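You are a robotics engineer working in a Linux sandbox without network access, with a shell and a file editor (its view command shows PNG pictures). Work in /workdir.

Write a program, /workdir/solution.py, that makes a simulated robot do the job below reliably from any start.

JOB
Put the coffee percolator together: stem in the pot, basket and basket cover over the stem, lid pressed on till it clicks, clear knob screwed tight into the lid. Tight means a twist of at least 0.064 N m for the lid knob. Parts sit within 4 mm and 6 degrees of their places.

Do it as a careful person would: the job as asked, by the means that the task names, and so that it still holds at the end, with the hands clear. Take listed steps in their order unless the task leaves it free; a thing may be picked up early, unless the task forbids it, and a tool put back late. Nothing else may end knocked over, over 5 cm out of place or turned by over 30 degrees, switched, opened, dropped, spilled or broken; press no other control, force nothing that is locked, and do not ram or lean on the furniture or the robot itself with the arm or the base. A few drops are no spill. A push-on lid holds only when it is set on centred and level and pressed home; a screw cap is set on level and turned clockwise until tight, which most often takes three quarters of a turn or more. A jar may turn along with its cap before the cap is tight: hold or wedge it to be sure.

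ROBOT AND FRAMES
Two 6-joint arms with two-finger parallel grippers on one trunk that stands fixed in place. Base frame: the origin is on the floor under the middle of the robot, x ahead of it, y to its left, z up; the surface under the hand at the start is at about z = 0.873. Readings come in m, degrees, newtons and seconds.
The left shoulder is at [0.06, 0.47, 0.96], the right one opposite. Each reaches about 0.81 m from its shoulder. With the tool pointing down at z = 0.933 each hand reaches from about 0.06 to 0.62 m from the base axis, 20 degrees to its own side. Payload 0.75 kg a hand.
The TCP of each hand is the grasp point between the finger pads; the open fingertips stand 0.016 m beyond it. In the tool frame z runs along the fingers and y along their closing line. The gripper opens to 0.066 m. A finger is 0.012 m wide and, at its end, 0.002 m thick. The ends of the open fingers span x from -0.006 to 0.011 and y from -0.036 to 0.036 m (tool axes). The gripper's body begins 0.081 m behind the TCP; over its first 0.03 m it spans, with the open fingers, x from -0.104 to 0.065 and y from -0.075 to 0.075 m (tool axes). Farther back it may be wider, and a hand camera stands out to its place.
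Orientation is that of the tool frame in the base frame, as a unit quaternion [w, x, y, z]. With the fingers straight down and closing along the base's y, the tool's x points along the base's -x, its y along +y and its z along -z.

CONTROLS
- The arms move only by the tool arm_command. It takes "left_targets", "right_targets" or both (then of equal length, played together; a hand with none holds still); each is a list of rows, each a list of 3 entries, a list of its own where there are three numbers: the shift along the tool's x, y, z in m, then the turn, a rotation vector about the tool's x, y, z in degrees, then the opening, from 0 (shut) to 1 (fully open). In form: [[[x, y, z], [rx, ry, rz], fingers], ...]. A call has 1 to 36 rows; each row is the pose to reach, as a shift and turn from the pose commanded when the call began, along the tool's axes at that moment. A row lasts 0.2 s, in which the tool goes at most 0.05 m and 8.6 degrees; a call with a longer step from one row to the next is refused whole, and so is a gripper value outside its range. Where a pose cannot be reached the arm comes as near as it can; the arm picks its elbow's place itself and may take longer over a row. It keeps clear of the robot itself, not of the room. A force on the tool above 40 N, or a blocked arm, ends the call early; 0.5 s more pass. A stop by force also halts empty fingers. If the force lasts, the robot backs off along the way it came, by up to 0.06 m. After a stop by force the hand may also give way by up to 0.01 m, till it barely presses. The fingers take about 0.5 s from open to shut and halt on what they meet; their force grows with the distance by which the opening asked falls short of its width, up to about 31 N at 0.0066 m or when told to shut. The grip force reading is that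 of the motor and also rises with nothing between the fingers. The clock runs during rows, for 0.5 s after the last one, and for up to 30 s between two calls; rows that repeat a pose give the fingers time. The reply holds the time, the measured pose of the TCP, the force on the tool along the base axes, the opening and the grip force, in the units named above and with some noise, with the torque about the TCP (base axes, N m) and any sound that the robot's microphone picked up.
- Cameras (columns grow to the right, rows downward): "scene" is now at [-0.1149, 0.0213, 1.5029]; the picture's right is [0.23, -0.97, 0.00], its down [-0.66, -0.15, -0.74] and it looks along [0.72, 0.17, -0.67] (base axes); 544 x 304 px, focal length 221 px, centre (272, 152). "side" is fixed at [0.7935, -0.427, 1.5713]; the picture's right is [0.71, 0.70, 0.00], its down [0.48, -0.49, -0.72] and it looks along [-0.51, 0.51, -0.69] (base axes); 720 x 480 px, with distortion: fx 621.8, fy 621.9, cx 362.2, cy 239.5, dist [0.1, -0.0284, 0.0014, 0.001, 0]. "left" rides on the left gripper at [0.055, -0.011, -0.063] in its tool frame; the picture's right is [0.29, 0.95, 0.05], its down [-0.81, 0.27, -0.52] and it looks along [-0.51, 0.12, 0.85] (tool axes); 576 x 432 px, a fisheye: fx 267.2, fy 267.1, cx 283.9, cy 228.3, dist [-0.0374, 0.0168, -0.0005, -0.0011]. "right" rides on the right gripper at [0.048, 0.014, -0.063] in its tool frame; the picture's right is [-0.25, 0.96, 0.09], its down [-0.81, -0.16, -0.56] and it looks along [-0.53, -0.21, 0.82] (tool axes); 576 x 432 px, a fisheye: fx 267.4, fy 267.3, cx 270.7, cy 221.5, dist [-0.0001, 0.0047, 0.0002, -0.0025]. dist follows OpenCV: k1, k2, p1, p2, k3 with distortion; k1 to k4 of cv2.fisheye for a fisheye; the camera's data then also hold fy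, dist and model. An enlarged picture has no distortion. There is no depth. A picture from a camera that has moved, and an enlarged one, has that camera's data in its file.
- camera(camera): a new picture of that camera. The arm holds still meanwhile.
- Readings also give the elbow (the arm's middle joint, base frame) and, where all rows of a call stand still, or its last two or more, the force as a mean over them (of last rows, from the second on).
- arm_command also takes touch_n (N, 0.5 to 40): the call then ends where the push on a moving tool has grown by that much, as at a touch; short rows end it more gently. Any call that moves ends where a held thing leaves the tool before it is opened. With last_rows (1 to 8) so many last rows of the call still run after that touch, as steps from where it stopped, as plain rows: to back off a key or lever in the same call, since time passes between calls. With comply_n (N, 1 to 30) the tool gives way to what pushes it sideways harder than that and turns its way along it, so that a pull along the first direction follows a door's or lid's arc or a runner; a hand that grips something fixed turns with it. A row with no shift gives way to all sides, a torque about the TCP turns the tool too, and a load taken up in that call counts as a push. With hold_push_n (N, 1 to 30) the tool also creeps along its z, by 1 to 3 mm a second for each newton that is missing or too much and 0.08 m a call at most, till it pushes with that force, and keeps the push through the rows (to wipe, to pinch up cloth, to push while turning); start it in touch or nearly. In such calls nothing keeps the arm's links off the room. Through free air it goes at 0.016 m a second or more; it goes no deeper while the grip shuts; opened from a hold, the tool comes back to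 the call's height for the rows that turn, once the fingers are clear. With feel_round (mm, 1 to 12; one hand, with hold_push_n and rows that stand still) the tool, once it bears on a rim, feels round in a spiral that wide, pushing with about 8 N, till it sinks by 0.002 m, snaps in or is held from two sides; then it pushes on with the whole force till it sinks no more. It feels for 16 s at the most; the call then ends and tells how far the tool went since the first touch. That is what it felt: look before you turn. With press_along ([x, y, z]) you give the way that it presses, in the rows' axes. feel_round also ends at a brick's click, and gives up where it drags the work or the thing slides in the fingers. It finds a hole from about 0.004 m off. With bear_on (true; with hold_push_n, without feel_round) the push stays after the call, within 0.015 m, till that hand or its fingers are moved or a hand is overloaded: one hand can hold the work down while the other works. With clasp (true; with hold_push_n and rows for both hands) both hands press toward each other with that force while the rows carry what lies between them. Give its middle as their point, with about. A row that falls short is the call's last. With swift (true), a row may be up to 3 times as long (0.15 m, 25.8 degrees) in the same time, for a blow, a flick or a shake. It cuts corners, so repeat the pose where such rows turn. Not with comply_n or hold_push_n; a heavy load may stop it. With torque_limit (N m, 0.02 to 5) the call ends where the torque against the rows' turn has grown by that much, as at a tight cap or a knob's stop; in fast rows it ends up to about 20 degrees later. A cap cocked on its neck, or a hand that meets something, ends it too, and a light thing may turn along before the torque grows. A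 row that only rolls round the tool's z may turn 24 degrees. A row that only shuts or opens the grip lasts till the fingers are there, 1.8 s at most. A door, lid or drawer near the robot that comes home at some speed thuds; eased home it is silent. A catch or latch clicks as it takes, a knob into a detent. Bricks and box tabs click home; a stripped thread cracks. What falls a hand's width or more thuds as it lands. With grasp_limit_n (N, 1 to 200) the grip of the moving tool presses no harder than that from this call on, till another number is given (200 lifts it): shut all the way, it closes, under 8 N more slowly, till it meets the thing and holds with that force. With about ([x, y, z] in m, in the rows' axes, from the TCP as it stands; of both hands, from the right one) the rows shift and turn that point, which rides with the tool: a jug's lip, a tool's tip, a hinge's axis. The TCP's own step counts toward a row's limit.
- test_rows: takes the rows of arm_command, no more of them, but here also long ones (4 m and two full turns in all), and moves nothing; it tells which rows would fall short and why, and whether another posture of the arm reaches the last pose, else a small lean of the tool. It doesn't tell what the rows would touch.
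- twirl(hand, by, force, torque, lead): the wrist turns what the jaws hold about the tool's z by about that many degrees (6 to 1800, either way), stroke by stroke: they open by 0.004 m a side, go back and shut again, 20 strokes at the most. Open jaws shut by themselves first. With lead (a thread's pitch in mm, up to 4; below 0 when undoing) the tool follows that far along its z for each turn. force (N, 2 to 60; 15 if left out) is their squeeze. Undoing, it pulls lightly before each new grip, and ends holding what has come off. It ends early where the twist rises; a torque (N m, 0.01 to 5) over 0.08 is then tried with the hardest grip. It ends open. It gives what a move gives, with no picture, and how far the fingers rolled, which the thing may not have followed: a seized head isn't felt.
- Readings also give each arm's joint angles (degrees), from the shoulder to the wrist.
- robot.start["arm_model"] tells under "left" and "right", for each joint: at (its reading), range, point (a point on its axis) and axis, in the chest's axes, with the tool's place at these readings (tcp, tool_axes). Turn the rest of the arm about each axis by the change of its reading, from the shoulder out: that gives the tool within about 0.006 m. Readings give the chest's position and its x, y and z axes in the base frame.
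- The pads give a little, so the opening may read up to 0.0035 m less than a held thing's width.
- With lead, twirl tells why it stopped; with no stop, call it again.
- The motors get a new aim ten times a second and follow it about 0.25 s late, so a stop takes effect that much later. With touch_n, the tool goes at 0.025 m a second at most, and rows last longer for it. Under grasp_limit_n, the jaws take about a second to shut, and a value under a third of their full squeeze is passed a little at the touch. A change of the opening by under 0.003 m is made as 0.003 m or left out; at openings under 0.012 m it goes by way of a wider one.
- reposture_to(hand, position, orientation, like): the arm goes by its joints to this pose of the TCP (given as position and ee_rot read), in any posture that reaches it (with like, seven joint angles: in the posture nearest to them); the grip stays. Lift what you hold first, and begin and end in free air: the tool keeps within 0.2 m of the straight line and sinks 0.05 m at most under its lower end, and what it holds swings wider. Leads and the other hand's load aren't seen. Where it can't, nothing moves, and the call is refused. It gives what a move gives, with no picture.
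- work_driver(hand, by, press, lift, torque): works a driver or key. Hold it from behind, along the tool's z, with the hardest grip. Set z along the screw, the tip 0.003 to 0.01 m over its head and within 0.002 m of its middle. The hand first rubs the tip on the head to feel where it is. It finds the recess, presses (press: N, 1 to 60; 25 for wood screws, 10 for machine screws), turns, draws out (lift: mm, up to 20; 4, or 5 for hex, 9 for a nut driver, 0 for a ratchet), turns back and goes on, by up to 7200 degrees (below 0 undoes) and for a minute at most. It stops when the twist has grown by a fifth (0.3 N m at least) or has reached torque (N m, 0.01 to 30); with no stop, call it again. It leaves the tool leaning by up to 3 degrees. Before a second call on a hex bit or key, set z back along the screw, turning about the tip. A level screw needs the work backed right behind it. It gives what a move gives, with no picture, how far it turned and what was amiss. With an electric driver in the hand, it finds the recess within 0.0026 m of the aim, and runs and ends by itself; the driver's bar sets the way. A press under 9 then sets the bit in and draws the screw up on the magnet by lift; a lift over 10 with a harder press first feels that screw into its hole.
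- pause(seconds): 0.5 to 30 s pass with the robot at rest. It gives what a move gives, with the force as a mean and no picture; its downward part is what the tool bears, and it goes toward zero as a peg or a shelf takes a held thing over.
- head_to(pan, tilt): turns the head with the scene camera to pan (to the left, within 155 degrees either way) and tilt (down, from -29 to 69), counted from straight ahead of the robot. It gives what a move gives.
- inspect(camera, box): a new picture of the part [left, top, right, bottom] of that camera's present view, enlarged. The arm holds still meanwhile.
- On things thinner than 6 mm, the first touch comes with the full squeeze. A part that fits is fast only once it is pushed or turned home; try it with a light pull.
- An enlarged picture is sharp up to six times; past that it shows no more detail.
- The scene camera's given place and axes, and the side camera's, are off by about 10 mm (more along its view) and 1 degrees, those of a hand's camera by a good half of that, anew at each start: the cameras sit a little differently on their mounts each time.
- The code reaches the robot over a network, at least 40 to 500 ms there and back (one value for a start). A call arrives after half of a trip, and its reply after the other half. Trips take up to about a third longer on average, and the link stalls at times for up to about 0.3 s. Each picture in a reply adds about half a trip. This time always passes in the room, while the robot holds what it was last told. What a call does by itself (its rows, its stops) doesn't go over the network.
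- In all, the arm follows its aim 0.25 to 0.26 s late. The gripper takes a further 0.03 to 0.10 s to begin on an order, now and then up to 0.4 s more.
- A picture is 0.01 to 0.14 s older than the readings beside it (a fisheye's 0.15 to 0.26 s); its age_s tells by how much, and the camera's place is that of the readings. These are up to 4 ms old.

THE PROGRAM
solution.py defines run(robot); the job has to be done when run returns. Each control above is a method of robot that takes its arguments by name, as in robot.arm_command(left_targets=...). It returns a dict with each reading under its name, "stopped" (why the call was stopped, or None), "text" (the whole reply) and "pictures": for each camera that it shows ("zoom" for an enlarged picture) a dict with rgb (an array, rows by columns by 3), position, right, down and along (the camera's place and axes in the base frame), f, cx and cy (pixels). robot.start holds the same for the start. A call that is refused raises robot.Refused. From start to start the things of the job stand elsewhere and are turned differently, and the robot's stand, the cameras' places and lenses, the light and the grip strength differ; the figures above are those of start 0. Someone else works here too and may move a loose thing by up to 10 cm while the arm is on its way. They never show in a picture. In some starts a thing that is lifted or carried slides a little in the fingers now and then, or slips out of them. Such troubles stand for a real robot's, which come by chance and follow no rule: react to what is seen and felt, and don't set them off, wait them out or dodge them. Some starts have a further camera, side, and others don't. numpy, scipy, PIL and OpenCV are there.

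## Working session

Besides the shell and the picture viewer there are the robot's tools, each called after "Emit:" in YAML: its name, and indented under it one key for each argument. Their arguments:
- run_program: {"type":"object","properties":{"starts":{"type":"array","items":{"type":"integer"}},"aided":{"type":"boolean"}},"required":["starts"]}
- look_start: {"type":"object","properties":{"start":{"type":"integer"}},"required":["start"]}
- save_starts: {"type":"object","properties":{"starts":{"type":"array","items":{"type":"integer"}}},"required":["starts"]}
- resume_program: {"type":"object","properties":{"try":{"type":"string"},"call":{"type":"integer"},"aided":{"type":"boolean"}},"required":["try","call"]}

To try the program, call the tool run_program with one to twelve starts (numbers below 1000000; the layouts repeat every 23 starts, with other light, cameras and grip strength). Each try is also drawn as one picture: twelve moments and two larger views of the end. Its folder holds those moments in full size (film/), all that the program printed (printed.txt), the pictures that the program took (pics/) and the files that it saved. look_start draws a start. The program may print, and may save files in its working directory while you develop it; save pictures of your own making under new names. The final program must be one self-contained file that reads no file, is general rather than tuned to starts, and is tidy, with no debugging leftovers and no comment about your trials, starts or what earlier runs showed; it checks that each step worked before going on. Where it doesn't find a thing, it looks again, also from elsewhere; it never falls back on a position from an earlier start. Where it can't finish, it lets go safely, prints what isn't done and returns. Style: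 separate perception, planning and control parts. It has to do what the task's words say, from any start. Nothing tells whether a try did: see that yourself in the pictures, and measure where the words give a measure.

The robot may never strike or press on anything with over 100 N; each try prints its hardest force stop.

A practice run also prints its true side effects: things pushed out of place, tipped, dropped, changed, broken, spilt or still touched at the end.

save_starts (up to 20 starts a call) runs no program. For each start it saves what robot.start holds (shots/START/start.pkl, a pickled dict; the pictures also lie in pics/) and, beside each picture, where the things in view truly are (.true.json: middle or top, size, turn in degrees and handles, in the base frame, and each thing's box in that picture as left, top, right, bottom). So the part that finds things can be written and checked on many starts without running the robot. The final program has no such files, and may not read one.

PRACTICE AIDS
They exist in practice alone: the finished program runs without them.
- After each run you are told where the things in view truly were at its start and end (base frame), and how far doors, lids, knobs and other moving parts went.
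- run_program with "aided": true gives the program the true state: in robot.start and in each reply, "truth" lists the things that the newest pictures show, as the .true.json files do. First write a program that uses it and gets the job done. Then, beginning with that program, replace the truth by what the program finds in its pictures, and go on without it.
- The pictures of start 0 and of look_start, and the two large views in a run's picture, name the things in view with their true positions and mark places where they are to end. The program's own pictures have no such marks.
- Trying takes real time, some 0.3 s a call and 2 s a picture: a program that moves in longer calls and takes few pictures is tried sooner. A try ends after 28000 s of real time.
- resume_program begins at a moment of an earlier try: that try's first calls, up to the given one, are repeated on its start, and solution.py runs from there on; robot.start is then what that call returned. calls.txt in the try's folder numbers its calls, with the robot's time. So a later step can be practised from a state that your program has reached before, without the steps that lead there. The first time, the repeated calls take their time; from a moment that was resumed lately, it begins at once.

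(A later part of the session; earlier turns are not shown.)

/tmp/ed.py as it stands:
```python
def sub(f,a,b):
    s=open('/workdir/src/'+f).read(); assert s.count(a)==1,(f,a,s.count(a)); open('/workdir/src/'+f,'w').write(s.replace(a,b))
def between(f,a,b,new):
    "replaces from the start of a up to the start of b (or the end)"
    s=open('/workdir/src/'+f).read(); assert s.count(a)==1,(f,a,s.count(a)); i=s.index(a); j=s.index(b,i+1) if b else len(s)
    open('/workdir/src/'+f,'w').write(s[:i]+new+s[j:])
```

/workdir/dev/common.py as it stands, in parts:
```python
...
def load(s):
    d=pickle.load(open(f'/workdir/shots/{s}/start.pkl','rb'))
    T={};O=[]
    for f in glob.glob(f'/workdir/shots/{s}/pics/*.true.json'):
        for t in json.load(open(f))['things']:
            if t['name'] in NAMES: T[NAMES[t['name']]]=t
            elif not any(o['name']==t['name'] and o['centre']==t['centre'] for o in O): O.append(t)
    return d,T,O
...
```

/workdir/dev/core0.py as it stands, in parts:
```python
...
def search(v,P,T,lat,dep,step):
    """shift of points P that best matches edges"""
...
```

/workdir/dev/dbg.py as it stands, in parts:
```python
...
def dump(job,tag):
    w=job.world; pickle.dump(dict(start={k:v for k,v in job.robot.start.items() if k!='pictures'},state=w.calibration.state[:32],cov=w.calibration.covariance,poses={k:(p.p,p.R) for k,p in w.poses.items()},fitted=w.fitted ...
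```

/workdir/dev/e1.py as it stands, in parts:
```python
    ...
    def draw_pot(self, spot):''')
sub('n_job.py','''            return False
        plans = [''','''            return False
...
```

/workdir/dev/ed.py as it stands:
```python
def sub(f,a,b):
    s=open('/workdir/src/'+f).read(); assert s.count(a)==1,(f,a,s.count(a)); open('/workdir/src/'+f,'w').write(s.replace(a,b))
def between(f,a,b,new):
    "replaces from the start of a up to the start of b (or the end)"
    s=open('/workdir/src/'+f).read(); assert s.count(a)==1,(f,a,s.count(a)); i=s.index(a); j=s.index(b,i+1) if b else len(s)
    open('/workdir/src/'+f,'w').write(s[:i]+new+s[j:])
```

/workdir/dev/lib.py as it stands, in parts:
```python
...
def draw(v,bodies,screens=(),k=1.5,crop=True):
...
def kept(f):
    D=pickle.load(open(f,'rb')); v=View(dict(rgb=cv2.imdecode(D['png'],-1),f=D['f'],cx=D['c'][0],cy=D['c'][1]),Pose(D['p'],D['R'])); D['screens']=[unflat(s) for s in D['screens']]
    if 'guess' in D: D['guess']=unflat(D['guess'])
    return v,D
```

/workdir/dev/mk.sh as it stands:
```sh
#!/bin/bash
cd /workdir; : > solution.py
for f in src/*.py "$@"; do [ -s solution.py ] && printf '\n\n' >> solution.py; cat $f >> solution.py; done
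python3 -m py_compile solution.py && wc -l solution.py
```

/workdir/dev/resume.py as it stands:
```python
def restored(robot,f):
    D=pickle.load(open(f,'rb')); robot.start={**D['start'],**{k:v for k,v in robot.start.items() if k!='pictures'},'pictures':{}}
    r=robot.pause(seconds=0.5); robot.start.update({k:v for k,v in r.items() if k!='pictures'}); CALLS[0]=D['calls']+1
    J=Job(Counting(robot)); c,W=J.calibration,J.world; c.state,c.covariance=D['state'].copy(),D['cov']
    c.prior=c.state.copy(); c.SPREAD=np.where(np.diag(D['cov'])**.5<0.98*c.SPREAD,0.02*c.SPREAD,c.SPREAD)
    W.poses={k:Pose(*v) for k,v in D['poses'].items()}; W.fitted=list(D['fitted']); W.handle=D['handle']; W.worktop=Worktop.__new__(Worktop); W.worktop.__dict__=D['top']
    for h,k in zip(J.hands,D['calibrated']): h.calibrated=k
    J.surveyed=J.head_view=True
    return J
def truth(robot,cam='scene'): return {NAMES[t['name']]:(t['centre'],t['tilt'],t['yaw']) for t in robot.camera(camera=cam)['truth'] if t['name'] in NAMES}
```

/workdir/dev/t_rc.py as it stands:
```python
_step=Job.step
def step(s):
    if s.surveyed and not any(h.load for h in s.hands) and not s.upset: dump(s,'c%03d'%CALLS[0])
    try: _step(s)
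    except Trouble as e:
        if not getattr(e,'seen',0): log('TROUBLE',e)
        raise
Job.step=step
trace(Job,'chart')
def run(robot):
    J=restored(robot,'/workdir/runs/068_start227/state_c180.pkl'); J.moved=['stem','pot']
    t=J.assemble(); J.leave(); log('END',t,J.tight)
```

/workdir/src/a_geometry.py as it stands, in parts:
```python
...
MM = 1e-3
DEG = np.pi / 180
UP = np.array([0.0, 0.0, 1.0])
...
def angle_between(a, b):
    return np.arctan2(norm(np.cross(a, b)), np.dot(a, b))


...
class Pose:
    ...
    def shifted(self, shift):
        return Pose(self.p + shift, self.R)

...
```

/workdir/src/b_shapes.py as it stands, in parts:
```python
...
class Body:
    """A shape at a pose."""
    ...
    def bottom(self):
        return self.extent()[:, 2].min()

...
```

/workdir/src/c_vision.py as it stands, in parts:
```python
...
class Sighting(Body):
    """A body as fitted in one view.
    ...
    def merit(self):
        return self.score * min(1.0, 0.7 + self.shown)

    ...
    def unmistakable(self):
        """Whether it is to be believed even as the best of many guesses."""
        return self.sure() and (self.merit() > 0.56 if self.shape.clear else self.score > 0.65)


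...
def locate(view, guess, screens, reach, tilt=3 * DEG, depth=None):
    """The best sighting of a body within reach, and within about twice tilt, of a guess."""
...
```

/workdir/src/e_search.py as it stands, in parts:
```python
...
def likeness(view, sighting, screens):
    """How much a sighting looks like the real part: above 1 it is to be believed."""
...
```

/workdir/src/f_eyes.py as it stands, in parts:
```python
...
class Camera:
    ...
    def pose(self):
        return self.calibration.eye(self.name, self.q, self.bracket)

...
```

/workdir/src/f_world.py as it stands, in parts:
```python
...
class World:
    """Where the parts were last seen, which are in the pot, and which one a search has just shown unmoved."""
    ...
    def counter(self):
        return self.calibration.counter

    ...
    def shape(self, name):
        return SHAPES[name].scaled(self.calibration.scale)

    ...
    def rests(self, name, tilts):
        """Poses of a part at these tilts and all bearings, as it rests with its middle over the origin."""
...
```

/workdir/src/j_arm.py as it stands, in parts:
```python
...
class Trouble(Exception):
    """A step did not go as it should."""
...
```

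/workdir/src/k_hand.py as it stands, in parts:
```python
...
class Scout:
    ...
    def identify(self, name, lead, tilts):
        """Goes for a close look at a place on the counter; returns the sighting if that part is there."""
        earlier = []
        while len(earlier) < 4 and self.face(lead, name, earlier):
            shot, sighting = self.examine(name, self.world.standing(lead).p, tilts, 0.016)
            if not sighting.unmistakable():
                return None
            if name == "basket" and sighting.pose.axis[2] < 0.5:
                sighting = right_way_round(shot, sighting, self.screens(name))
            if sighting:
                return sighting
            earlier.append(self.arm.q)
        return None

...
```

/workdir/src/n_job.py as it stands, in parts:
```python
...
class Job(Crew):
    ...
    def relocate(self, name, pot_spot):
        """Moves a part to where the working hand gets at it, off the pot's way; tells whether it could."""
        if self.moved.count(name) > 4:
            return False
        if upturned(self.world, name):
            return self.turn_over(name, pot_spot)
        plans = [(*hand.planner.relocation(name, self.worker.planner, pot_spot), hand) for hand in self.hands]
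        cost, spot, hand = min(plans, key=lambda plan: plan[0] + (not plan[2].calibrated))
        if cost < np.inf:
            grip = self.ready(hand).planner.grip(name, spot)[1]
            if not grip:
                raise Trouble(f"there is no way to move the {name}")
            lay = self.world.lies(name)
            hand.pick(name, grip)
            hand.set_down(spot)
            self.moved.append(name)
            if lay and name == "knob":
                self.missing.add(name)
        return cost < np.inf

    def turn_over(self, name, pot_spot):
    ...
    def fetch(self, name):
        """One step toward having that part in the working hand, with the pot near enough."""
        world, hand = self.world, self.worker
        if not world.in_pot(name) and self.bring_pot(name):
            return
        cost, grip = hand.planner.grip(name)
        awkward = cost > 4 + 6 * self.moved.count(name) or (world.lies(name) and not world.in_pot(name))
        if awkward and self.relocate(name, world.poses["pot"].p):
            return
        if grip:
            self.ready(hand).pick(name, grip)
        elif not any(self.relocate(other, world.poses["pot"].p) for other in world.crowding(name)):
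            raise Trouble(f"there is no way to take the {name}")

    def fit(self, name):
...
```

View /workdir/runs/070_start235/v019_exam_knob.jpg

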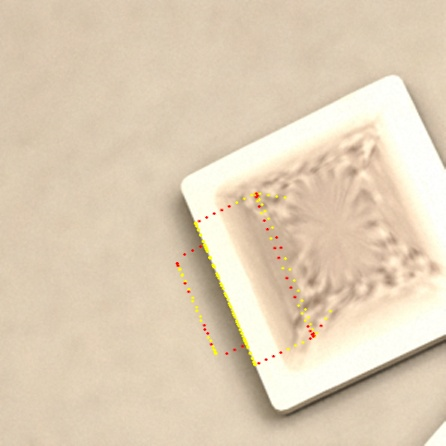

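```bash
cd /workdir; md5sum solution.py snap/solution_final3.py; grep -n "class Sighting" -A40 src/*.py | cut -d- -f3- ; grep -n "^def likeness" -B2 -A22 src/e_search.py; grep -n "^def find(" -A40 src/e_search.py; grep -E "examine" runs/0[5-7]*/log.txt | grep -v None | sed 's/runs\///; s/\/log.txt:\[[^]]*\]//' | awk '$6>=0.45' | sort -k6,6n | cut -c1-130 | head -70
```

```text
ad43627b50f10123df2e3908f333eb84  solution.py
ad43627b50f10123df2e3908f333eb84  snap/solution_final3.py
src/c_vision.py:100:class Sighting(Body):
    """A body as fitted in one view.

    score: share of its open outline that lies on edges, long straight ones counting less;
    shown: share of the outline that is open; weight: inverse covariance of a shift and turn of its pose.
    """

    def __init__(self, shape, pose, eye, score=0.0, shown=0.0, weight=None):
        super().__init__(shape, pose)
        self.eye, self.score, self.shown, self.weight = eye, score, shown, weight

    def merit(self):
        return self.score * min(1.0, 0.7 + self.shown)

    def sure(self):
        return self.score > 0.52 and self.shown > 0.15

    def unmistakable(self):
        """Whether it is to be believed even as the best of many guesses."""
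        return self.sure() and (self.merit() > 0.56 if self.shape.clear else self.score > 0.65)


def refine(view, body, screens, spread, tilt=3 * DEG, upright=UP):
    """Pulls a body onto the edges that lie within about spread pixels of its outline."""
    pose = body.pose
    for width in np.r_[spread, np.geomspace(max(spread, 1.2), 1.2, 9), 1.2]:
        points, tangents, shown = view.open_outline(Body(body.shape, pose), screens)
        if len(points) < 20:
            return Sighting(body.shape, pose, view.pose)
        pixels, normals = view.trace(points, tangents)
        offset, weight = view.match(pixels, normals, width)
        local = view.pose.to_local(points)
        pull = np.c_[normals, -(normals * local[:, :2]).sum(1) / local[:, 2]] @ view.pose.R.T
        pull *= view.focal / local[:, 2:]
        J = np.c_[pull, np.cross(points - pose.p, pull)]
        stiffness = weight / (2 * width) ** 2
        H = J.T @ (J * stiffness[:, None])
        prior = np.diag([0.01 ** -2] * 3 + [tilt ** -2] * 3)
        prior[3:, 3:] += np.outer(pose.axis, pose.axis) * 1e4
        righting = np.r_[0, 0, 0, np.cross(pose.axis, upright)] / tilt ** 2
        pose = pose.nudged(np.linalg.solve(H + prior, J.T @ (stiffness * offset) + righting))
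43-
44-
45:def likeness(view, sighting, screens):
46-    """How much a sighting looks like the real part: above 1 it is to be believed."""
47-    points, tangents, shown = view.open_outline(sighting, screens)
48-    if shown < 0.35:
49-        return 0.0
50-    pixels, normals = view.trace(points, tangents)
51-    spread = max(1.0, 0.5 * MM * view.pixels_per_metre(sighting.pose.p))
52-    evidence = (view.agreement(pixels, view.slant_of(normals), spread).mean() + sighting.score)
53-    evidence *= min(1.0, 0.7 + shown / 2)
54-    return evidence * faintness(view, sighting, screens) / 0.8 if sighting.shape.clear else evidence / 1.15
55-
56-
57-def find(view, shape, rests, middle, reach, screens, depth):
58-    """The best believable sighting of a shape in one of these resting poses, or None."""
59-    guesses = [(score, Body(shape, pose)) for rest in rests
60-               for score, pose in scan(view, shape, rest, middle, reach, screens)]
61-    guesses.sort(key=lambda guess: -guess[0] * (faintness(view, guess[1], screens) if shape.clear else 1))
62-    sightings = [locate(view, body, screens, 5 * MM, depth=depth) for _, body in guesses[:3 + len(rests) // 4]]
63-    best = max(sightings, key=lambda sighting: likeness(view, sighting, screens), default=None)
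64-    return best if best and likeness(view, best, screens) > 1 else None
65-
66-
67-def right_way_round(view, basket, screens):
57:def find(view, shape, rests, middle, reach, screens, depth):
58-    """The best believable sighting of a shape in one of these resting poses, or None."""
59-    guesses = [(score, Body(shape, pose)) for rest in rests
60-               for score, pose in scan(view, shape, rest, middle, reach, screens)]
61-    guesses.sort(key=lambda guess: -guess[0] * (faintness(view, guess[1], screens) if shape.clear else 1))
62-    sightings = [locate(view, body, screens, 5 * MM, depth=depth) for _, body in guesses[:3 + len(rests) // 4]]
63-    best = max(sightings, key=lambda sighting: likeness(view, sighting, screens), default=None)
64-    return best if best and likeness(view, best, screens) > 1 else None
65-
66-
67-def right_way_round(view, basket, screens):
68-    """The sighting of a basket on its side, with the open end where the tube shows; None if that is in doubt."""
69-    ends = [basket.pose, Pose(basket.top, basket.pose.R * [1, -1, -1])]
70-    away, facing = sorted(ends, key=lambda end: end.axis @ (view.pose.p - basket.middle))
71-    points, tangents, _ = view.open_outline(Body(basket.shape, facing), screens)
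72-    tube = (abs(tangents @ facing.axis) > 0.9) & (norm(facing.to_local(points)[:, :2]) < 0.01)
73-    if tube.sum() < 8:
74-        return None
75-    basket.pose = facing if view.match(*view.trace(points[tube], tangents[tube]), 2)[1].mean() > 0.35 else away
76-    return basket
77-
78-
79-def find_handle(view, pot, screens, before):
80-    """The bearing of the pot's handle; where the view leaves it open, the one nearest to that before."""
81-    bearings, lengths = np.arange(-180, 180, 2) * DEG, []
82-    for angle in bearings:
83-        line = handle_line(pot, angle)
84-        tangents = np.tile(unit(np.gradient(line, axis=0)), (2, 1))
85-        points = np.tile(line, (2, 1))
86-        sides = np.repeat([-HANDLE_RADIUS, HANDLE_RADIUS], len(line))[:, None]
87-        points += sides * unit(np.cross(tangents, points - view.pose.p))
88-        pixels, normals = view.trace(points, tangents)
89-        shown = view.holds(pixels) & ~hidden(points, view.pose.p, [pot, *screens])
90-        fit = view.agreement(pixels, view.slant_of(normals), 1.5 * MM * view.pixels_per_metre(line[0]))
91-        lengths.append((fit - 0.35) @ shown * norm(line[1] - line[0]))
92-    return bearings[np.argmax(lengths + 3 * MM * np.cos(bearings - before))]
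93-
94-
95-def disc(radius):
96-    return cv2.getStructuringElement(cv2.MORPH_ELLIPSE, (2 * radius + 1, 2 * radius + 1))
97-
050_start142   v85 examine stem sc 0.52 sh 0.50 [523.2  57.7 931.8] tilt 26 way 114
059_start205   v66 examine knob sc 0.52 sh 1.00 [ 543.8 -190.2  858.8] tilt 88 way 84
059_start205   v67 examine knob sc 0.52 sh 1.00 [ 535.4 -263.3  865.3] tilt 50 way 115
059_start205   v65 examine knob sc 0.53 sh 1.00 [ 539.8 -201.7  875.4] tilt 50 way -95
050_start146   v132 examine lid sc 0.54 sh 0.57 [361.7 100.5 988.1] tilt 19 way 106
050_start142   v57 examine stem sc 0.55 sh 0.49 [530.8  78.  897.6] tilt 8 way 163
050_start146   v75 examine lid sc 0.55 sh 0.67 [361.1  98.6 980.1] tilt 30 way -157
050_start155   v71 examine lid sc 0.55 sh 0.86 [ 401.4  180.2 1016.8] tilt 1 way -119
050_start146   v105 examine lid sc 0.56 sh 0.69 [361.3  96.1 990.6] tilt 20 way -130
059_start205   v21 examine knob sc 0.56 sh 1.00 [ 533.6 -201.3  875.6] tilt 89 way -15
066_start206   v278 examine lid sc 0.56 sh 0.74 [436.3 172.1 998.5] tilt 19 way -82
050_start146   v76 examine lid sc 0.57 sh 0.58 [359.9 100.4 983.4] tilt 29 way 158
050_start146   v89 examine lid sc 0.57 sh 0.60 [360.4  99.1 984.3] tilt 28 way -176
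050_start146   v91 examine lid sc 0.57 sh 0.73 [357.1 100.6 990.2] tilt 24 way -179
066_start206   v359 examine lid sc 0.57 sh 0.64 [437.9 169.1 994.2] tilt 12 way -58
050_start141   v80 examine lid sc 0.58 sh 0.72 [408.8 177.8 993.8] tilt 30 way 124
050_start141   v94 examine lid sc 0.58 sh 0.74 [408.6 176.3 991. ] tilt 29 way 138
050_start141   v95 examine lid sc 0.58 sh 0.65 [415.4 168.8 993. ] tilt 19 way 0
066_start206   v194 examine lid sc 0.58 sh 0.81 [434.8 179.8 999.5] tilt 20 way 108
066_start206   v316 examine lid sc 0.58 sh 0.77 [434.  166.6 990.5] tilt 19 way -53
066_start206   v318 examine lid sc 0.58 sh 0.68 [434.  176.2 993.3] tilt 21 way 136
066_start206   v322 examine lid sc 0.58 sh 0.61 [434.4 168.  991.9] tilt 16 way -21
050_start141   v81 examine lid sc 0.59 sh 0.74 [419.2 172.2 992.4] tilt 29 way 20
050_start144   v69 examine cover sc 0.59 sh 1.00 [ 451.7  153.7 1037.4] tilt 1 way -103
050_start144   v70 examine cover sc 0.59 sh 1.00 [ 454.4  158.2 1036.7] tilt 1 way 96
050_start146   v108 examine lid sc 0.59 sh 0.56 [362.1 100.2 980.5] tilt 31 way 162
066_start206   v271 examine lid sc 0.59 sh 0.62 [435.4 177.4 993.3] tilt 20 way 110
066_start206   v320 examine lid sc 0.59 sh 0.63 [441.1 165.8 987.9] tilt 7 way -108
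066_start206   v357 examine lid sc 0.59 sh 0.79 [431.6 180.  998.3] tilt 30 way 116
050_start146   v125 examine lid sc 0.60 sh 0.56 [362.9  98.9 980.3] tilt 30 way 125
050_start146   v131 examine lid sc 0.60 sh 0.58 [362.3 100.3 982. ] tilt 31 way 98
050_start146   v146 examine lid sc 0.60 sh 0.60 [361.6 101.6 984.4] tilt 30 way 102
050_start146   v92 examine lid sc 0.60 sh 0.72 [359.6 102.6 984. ] tilt 29 way 176
066_start206   v114 examine lid sc 0.60 sh 0.74 [435.  176.7 995.4] tilt 21 way 89
066_start206   v154 examine lid sc 0.60 sh 0.71 [433.7 176.2 990.7] tilt 30 way 124
066_start206   v231 examine lid sc 0.60 sh 0.60 [436.4 173.  988.9] tilt 30 way 88
070_start235   v19 examine knob sc 0.60 sh 1.00 [ 611.9 -131.5  834.8] tilt 90 way -18
054_start165   v31 examine stem sc 0.61 sh 1.00 [370.2 186.8 954.4] tilt 7 way 90
066_start206   v276 examine lid sc 0.61 sh 0.63 [435.9 174.5 991.4] tilt 29 way 103
050_start146   v90 examine lid sc 0.62 sh 0.49 [362.4  99.8 972.9] tilt 15 way 156
050_start155   v72 examine lid sc 0.62 sh 0.77 [ 407.5  188.3 1001.9] tilt 30 way 57
056_start178   v12 examine knob sc 0.62 sh 1.00 [376.7  38.4 886.1] tilt 0 way 131
050_start146   v109 examine lid sc 0.63 sh 0.59 [360.6 101.3 983.4] tilt 30 way 122
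050_start146   v145 examine lid sc 0.63 sh 0.78 [367.8 101.6 988.4] tilt 31 way 39
050_start155   v58 examine lid sc 0.63 sh 0.58 [403.8 181.5 993.8] tilt 22 way 77
066_start206   v156 examine lid sc 0.63 sh 0.90 [ 430.   173.3 1008.4] tilt 10 way -158
050_start142   v86 examine stem sc 0.64 sh 0.40 [516.8  77.4 943.6] tilt 37 way 161
050_start155   v57 examine lid sc 0.64 sh 0.98 [ 402.6  182.2 1016.8] tilt 1 way 28
056_start177   v12 examine knob sc 0.64 sh 1.00 [581.3  24.2 873.4] tilt 1 way 176
059_start204   v16 examine knob sc 0.64 sh 1.00 [ 453.  -135.8  884.6] tilt 1 way -124
070_start240   v12 examine knob sc 0.64 sh 1.00 [395.7 348.4 874.8] tilt 0 way -6
050_start141   v17 examine knob sc 0.65 sh 1.00 [410.4 -16.9 879.9] tilt 0 way -14
066_start206   v116 examine lid sc 0.65 sh 0.82 [ 437.1  175.  1004.7] tilt 11 way 49
066_start206   v233 examine lid sc 0.65 sh 0.80 [ 437.6  176.4 1011.5] tilt 8 way 38
066_start206   v273 examine lid sc 0.65 sh 0.89 [ 430.6  176.2 1008.5] tilt 9 way 159
050_start146   v123 examine lid sc 0.66 sh 0.80 [362.  103.6 995.6] tilt 22 way 89
050_start146   v126 examine lid sc 0.66 sh 0.57 [361.6  99.8 980. ] tilt 19 way 144
054_start165   v23 examine stem sc 0.66 sh 0.48 [367.9 190.5 914.5] tilt 9 way 113
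056_start182   v15 examine knob sc 0.66 sh 1.00 [537.  -18.5 889.5] tilt 1 way -44
068_start223   v17 examine knob sc 0.66 sh 1.00 [579.7  25.4 877.2] tilt 1 way -53
070_start242   v18 examine knob sc 0.66 sh 1.00 [529.1 -92.8 878.4] tilt 1 way -167
050_start146   v106 examine lid sc 0.67 sh 0.61 [360.9  99.1 976.5] tilt 16 way 132
050_start146   v73 examine lid sc 0.67 sh 0.80 [357.2  98.1 997.5] tilt 24 way -162
056_start175   v13 examine knob sc 0.67 sh 1.00 [396.3 226.  888.5] tilt 1 way -164
065_start200   v17 examine knob sc 0.67 sh 1.00 [576.3  24.7 879.3] tilt 1 way -74
066_start200   v17 examine knob sc 0.67 sh 1.00 [575.9  22.9 878.3] tilt 1 way -73
054_start168   v13 examine knob sc 0.68 sh 1.00 [457.5 206.  880.2] tilt 0 way 48
056_start179   v15 examine knob sc 0.68 sh 1.00 [340.9  37.6 873.4] tilt 0 way 14
059_start199   v18 examine knob sc 0.68 sh 1.00 [395.4 -33.6 891.1] tilt 1 way -54
065_start201   v10 examine knob sc 0.68 sh 1.00 [374.   35.8 881. ] tilt 1 way 127
```

```bash
cd /workdir/dev; cat > kstat.py <<'E'
from plan2 import *
rows=[]; ims=[]
for f in sorted(glob.glob('/workdir/runs/0[3-7]*/v*_exam_knob.pkl')):
    d=f.rsplit('/',1)[0]
    try: v,D=kept(f)
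    except Exception as e: continue
    W=World.__new__(World); W.calibration=type('C',(),dict(scale=D['scale'],counter=D['place'][2]))()
    G=[Body(W.shape('knob'),r.shifted(D['place'])) for r in W.rests('knob',D['tilts'])]
    S=[locate(v,g,D['screens'],D['reach'],5*DEG) for g in G]
    least=min(0.35,0.7*max(o.shown for o in S)); g=max((o for o in S if o.shown>=least),key=Sighting.merit)
    r=(f[14:-14],g.merit(),angle_between(UP,g.pose.axis)/DEG,(g.bottom()-W.counter)/MM,likeness(v,g,D['screens']))
    rows.append((r,cv2.resize(draw(v,g,D['screens'],1,False),(200,200))))
pickle.dump(rows,open('/tmp/kstat.pkl','wb')); print(len(rows))
E
ls /workdir/runs/0[3-7]*/v*_exam_knob.pkl | wc -l; time timeout 560 python3 kstat.py
```

```text
285
real	9m20.011s
user	9m15.661s
sys	0m0.891s
```

```bash
cd /workdir/dev; cat > kstat.py <<'E'
import glob,re,pickle,cv2,numpy as np
rows=[]
for f in sorted(glob.glob('/workdir/runs/0[4-7]*/log.txt')):
    d=f[:-8]
    for l in open(f):
        m=re.search(r'v(\d+) examine knob sc (\S+) sh (\S+) \[(.*)\] tilt (\S+)',l)
        if not m: continue
        n=int(m[1]); p=np.array(m[4].split(),float)
        try: D=pickle.load(open(f'{d}/v{n:03d}_exam_knob.pkl','rb'))
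        except Exception: continue
        rows.append((float(m[2]),float(m[3]),float(m[5]),p[2]-D['place'][2]*1000-14,d[14:],f'{d}/v{n:03d}_exam_knob.jpg'))
print(len(rows))
up=[r for r in rows if r[2]<14 and r[0]>0.52]; ly=[r for r in rows if r[2]>=14 and r[0]>0.48]
print('standing',len(up),'score pct',np.percentile([r[0] for r in up],[0,2,5,25,50]),'dz pct',np.percentile([r[3] for r in up],[0,2,50,98,100]).round(1))
ims=[]
for r in sorted(ly)+sorted(up)[:4]:
    im=cv2.resize(cv2.imread(r[5]),(190,190)); cv2.putText(im,'%.2f t%d dz%d'%(r[0],r[2],r[3]),(3,15),0,0.5,(255,0,0),2); cv2.putText(im,r[4],(3,183),0,0.45,(255,0,0),1); ims.append(im)
print(len(ims)); ims=ims[:44]+ims[-4:] if len(ims)>48 else ims
ims+=[0*ims[0]]*(-len(ims)%8)
cv2.imwrite('/workdir/view/m.png',np.vstack([np.hstack(ims[i:i+8]) for i in range(0,len(ims),8)]))
E
timeout 100 python3 kstat.py
```

```text
119
standing 109 score pct [0.6    0.6316 0.64   0.69   0.73  ] dz pct [-3.6 -3.2  0.4  3.   3.7]
9
```

View /workdir/view/m.png

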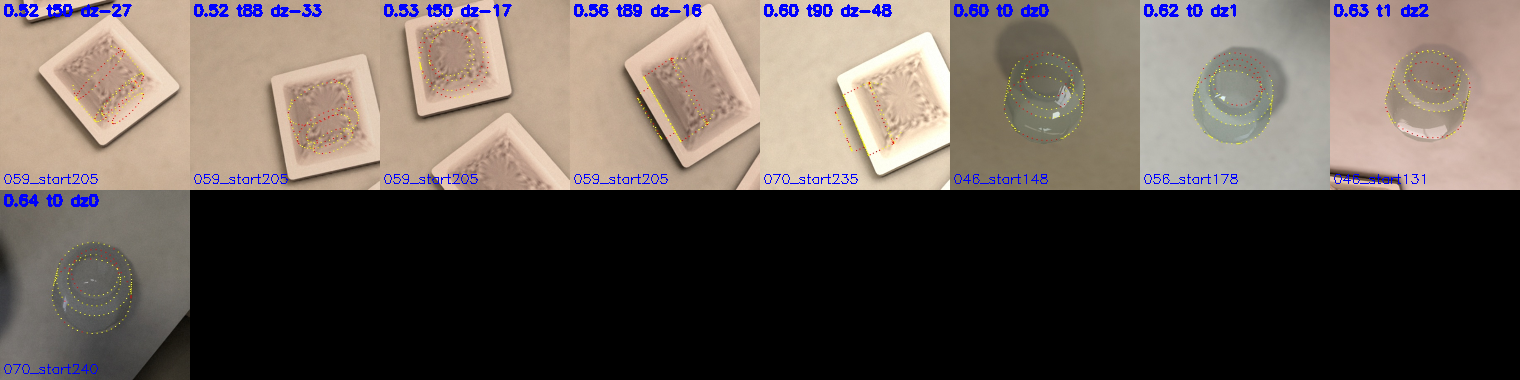

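```bash
cd /workdir/dev; sed -i "s/0\[4-7\]\*/03*/" kstat.py; timeout 100 python3 kstat.py; python3 - <<'E'
from ed import *
sub('k_hand.py','''        """Goes for a close look at a place on the counter; returns the sighting if that part is there."""
''','''        """Goes for a close look at a place on the counter; returns the sighting if that part is there.

        Edges on something flat may pass for a clear part, which then seems sunk in the counter.
        """
''')
sub('k_hand.py','''            if not sighting.unmistakable():
                return None
            if name == "basket"''','''            sunk = sighting.shape.clear and sighting.bottom() < self.world.counter - 0.012
            if sunk or not sighting.unmistakable():
                return None
            if name == "basket"''')
sub('n_job.py','''            raise Trouble(f"there is no way to take the {name}")
''','''            self.missing.add(name)
            raise Trouble(f"there is no way to take the {name}")
''')
sub('n_job.py','''        """One step toward having that part in the working hand, with the pot near enough."""
''','''        """One step toward having that part in the working hand, with the pot near enough.

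        A part that there is no way to take is sought anew.
        """
''')
E
```

```text
103
standing 62 score pct [0.53   0.5322 0.541  0.6    0.635 ] dz pct [-5.4 -3.  -0.3  2.5  3.1]
41
```

View /workdir/view/m.png

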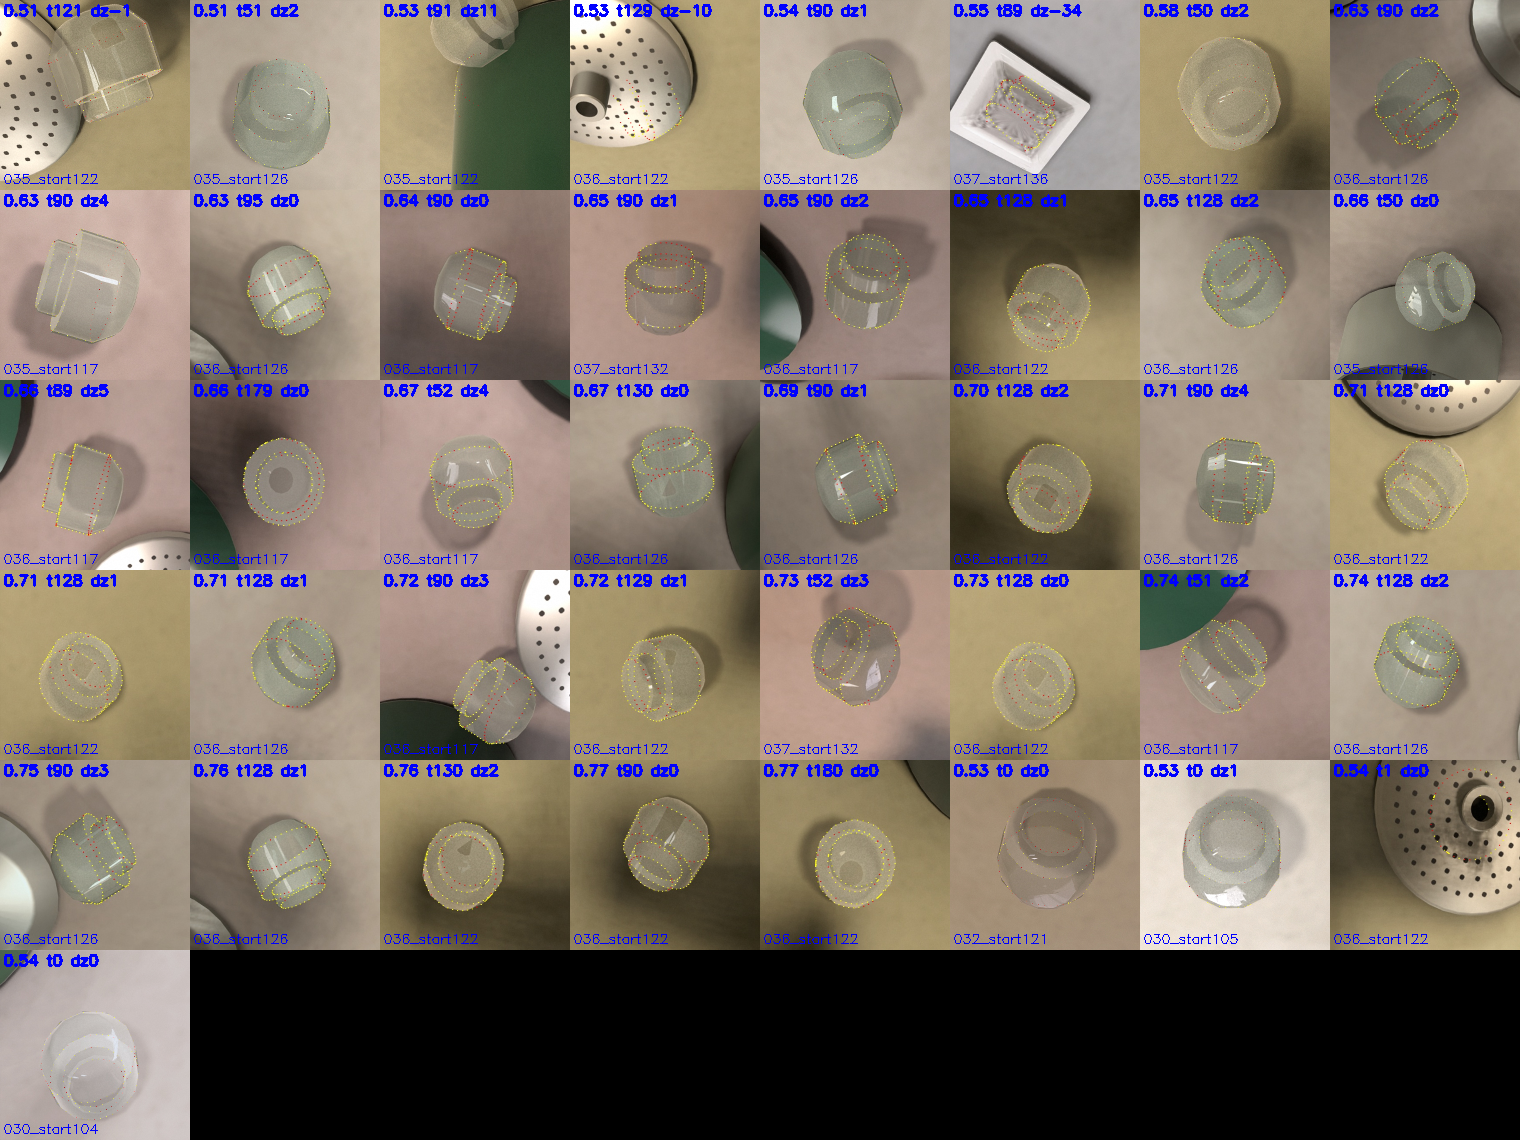

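```bash
cd /workdir; diff -r snap/src_final3 src; ls runs/070_start235 | grep state_c21; sed -i "s#068_start227/state_c180.pkl'); J.moved=\['stem','pot'\]#070_start235/state_c212.pkl'); J.moved=['pot','pot']; J.worker.arm.sounds.append('snap')#" dev/t_rc.py; tail -3 dev/t_rc.py; grep -n "sounds" src/j_arm.py; dev/mk.sh dev/dbg.py dev/resume.py dev/t_rc.py; python3 -m py_compile solution.py && echo ok
```

```text
diff -r snap/src_final3/k_hand.py src/k_hand.py
90c90,93
<         """Goes for a close look at a place on the counter; returns the sighting if that part is there."""
---
>         """Goes for a close look at a place on the counter; returns the sighting if that part is there.
> 
>         Edges on something flat may pass for a clear part, which then seems sunk in the counter.
>         """
94c97,98
<             if not sighting.unmistakable():
---
>             sunk = sighting.shape.clear and sighting.bottom() < self.world.counter - 0.012
>             if sunk or not sighting.unmistakable():
diff -r snap/src_final3/n_job.py src/n_job.py
73c73,76
<         """One step toward having that part in the working hand, with the pot near enough."""
---
>         """One step toward having that part in the working hand, with the pot near enough.
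> 
>         A part that there is no way to take is sought anew.
>         """
83a87
>             self.missing.add(name)
state_c212.pkl
state_c214.pkl
state_c216.pkl
state_c218.pkl
def run(robot):
    J=restored(robot,'/workdir/runs/070_start235/state_c212.pkl'); J.moved=['pot','pot']; J.worker.arm.sounds.append('snap')
    t=J.assemble(); J.leave(); log('END',t,J.tight)
31:        self.sounds = []
45:        self.sounds += re.findall(r"[a-z]+", str(reply.get("heard") or ""))
2707 solution.py
ok
```

Emit:
resume_program:
  try: "070_start235"
  call: 212

```text
start 235: the program ran to its end; ended at 724 s after 125 calls; force stops 0; side effects: none; picture: runs/071_start235/film.png
truly, at the start (base frame, m): percolator pot middle [0.528, 0.037, 0.933], turned -106.0 degrees; percolator stem middle [0.436, 0.288, 0.937], turned -75.0 degrees; percolator basket middle [0.52, 0.209, 0.889], turned -7.0 degrees; basket cover middle [0.413, 0.187, 0.877], turned -100.0 degrees; percolator lid middle [0.46, -0.127, 0.883], turned -49.0 degrees; lid knob middle [0.69, 0.124, 0.881], turned 13.0 degrees; tea strainer middle [0.364, -0.144, 0.731], turned -87.0 degrees; tea bag middle [0.616, -0.164, 0.871]
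truly, at the end (base frame, m): percolator pot middle [0.424, 0.211, 0.933], turned -130.0 degrees; percolator stem middle [0.432, 0.22, 0.94], turned -123.0 degrees; percolator basket middle [0.432, 0.22, 0.954], turned -35.0 degrees; basket cover middle [0.432, 0.22, 0.981], turned -145.0 degrees; percolator lid middle [0.432, 0.221, 1.007], turned -34.0 degrees; lid knob middle [0.432, 0.221, 1.03], turned -146.0 degrees; enamel mug middle [0.573, -0.333, 0.905], turned 177.0 degrees; enamel mug middle [0.604, -0.519, 0.905], turned -95.0 degrees
truly, parts that move: dial turns from 0 (shut) to 355 (open) degrees: 0 at the start, 0 to 0 on the way, 0 at the end; utensil drawer slides from 0 (shut) to 360 (open) mm: 54.5 at the start, 54.5 to 54.5 on the way, 54.5 at the end
```

```bash
cd /workdir; cut -c1-130 runs/071_start235/log.txt | head -12; dev/mk.sh; awk 'length>115' solution.py | wc -l; cp solution.py snap/solution_final4.py; rm -rf snap/src_final4; cp -r src snap/src_final4; md5sum solution.py; dev/mk.sh dev/dbg.py dev/t_full.py; python3 -m py_compile solution.py && echo ok
```

```text
[216 0s] TROUBLE there is no way to take the knob
[222 472s]   v1 find knob right rests 1 None
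[224 476s]   v2 knob sc 0.42 sh 1.00 lk 0.36 r16 d [ 18.3  -9.3 -38.7] tilt [-0.   2.3]
[224 476s]   v3 knob sc 0.49 sh 1.00 lk 0.55 r16 d [-0.4  4.5 -4.8] tilt [45.1  0.2]
[224 476s]   v4 knob sc 0.46 sh 1.00 lk 0.37 r16 d [  2.5   0.7 -18.8] tilt [41.4 14.9]
[224 476s]   v5 knob sc 0.49 sh 1.00 lk 0.45 r16 d [  8.1  -5.3 -25.6] tilt [30.3 30.7]
[224 476s]   v6 knob sc 0.42 sh 1.00 lk 0.35 r16 d [  3.3   1.1 -20.8] tilt [15.6 42.3]
[224 476s]   v7 knob sc 0.44 sh 1.00 lk 0.41 r16 d [ 14.6  -8.3 -30.4] tilt [ 2.1 43.6]
[224 476s]   v8 knob sc 0.46 sh 1.00 lk 0.46 r16 d [ 14.4 -13.6 -39.7] tilt [-17.2  39.9]
[224 476s]   v9 knob sc 0.46 sh 1.00 lk 0.48 r16 d [ 13.  -10.7 -37.3] tilt [-32.2  29.3]
[224 476s]   v10 knob sc 0.47 sh 1.00 lk 0.43 r16 d [  9.7  -7.  -28.2] tilt [-40.4  17.3]
[224 476s]   v11 knob sc 0.50 sh 1.00 lk 0.65 r16 d [ 16.2  -9.4 -43.3] tilt [-43.2  -0.1]
2625 solution.py
0
fb227601170350278e55d1951856c7a0  solution.py
2717 solution.py
ok
```

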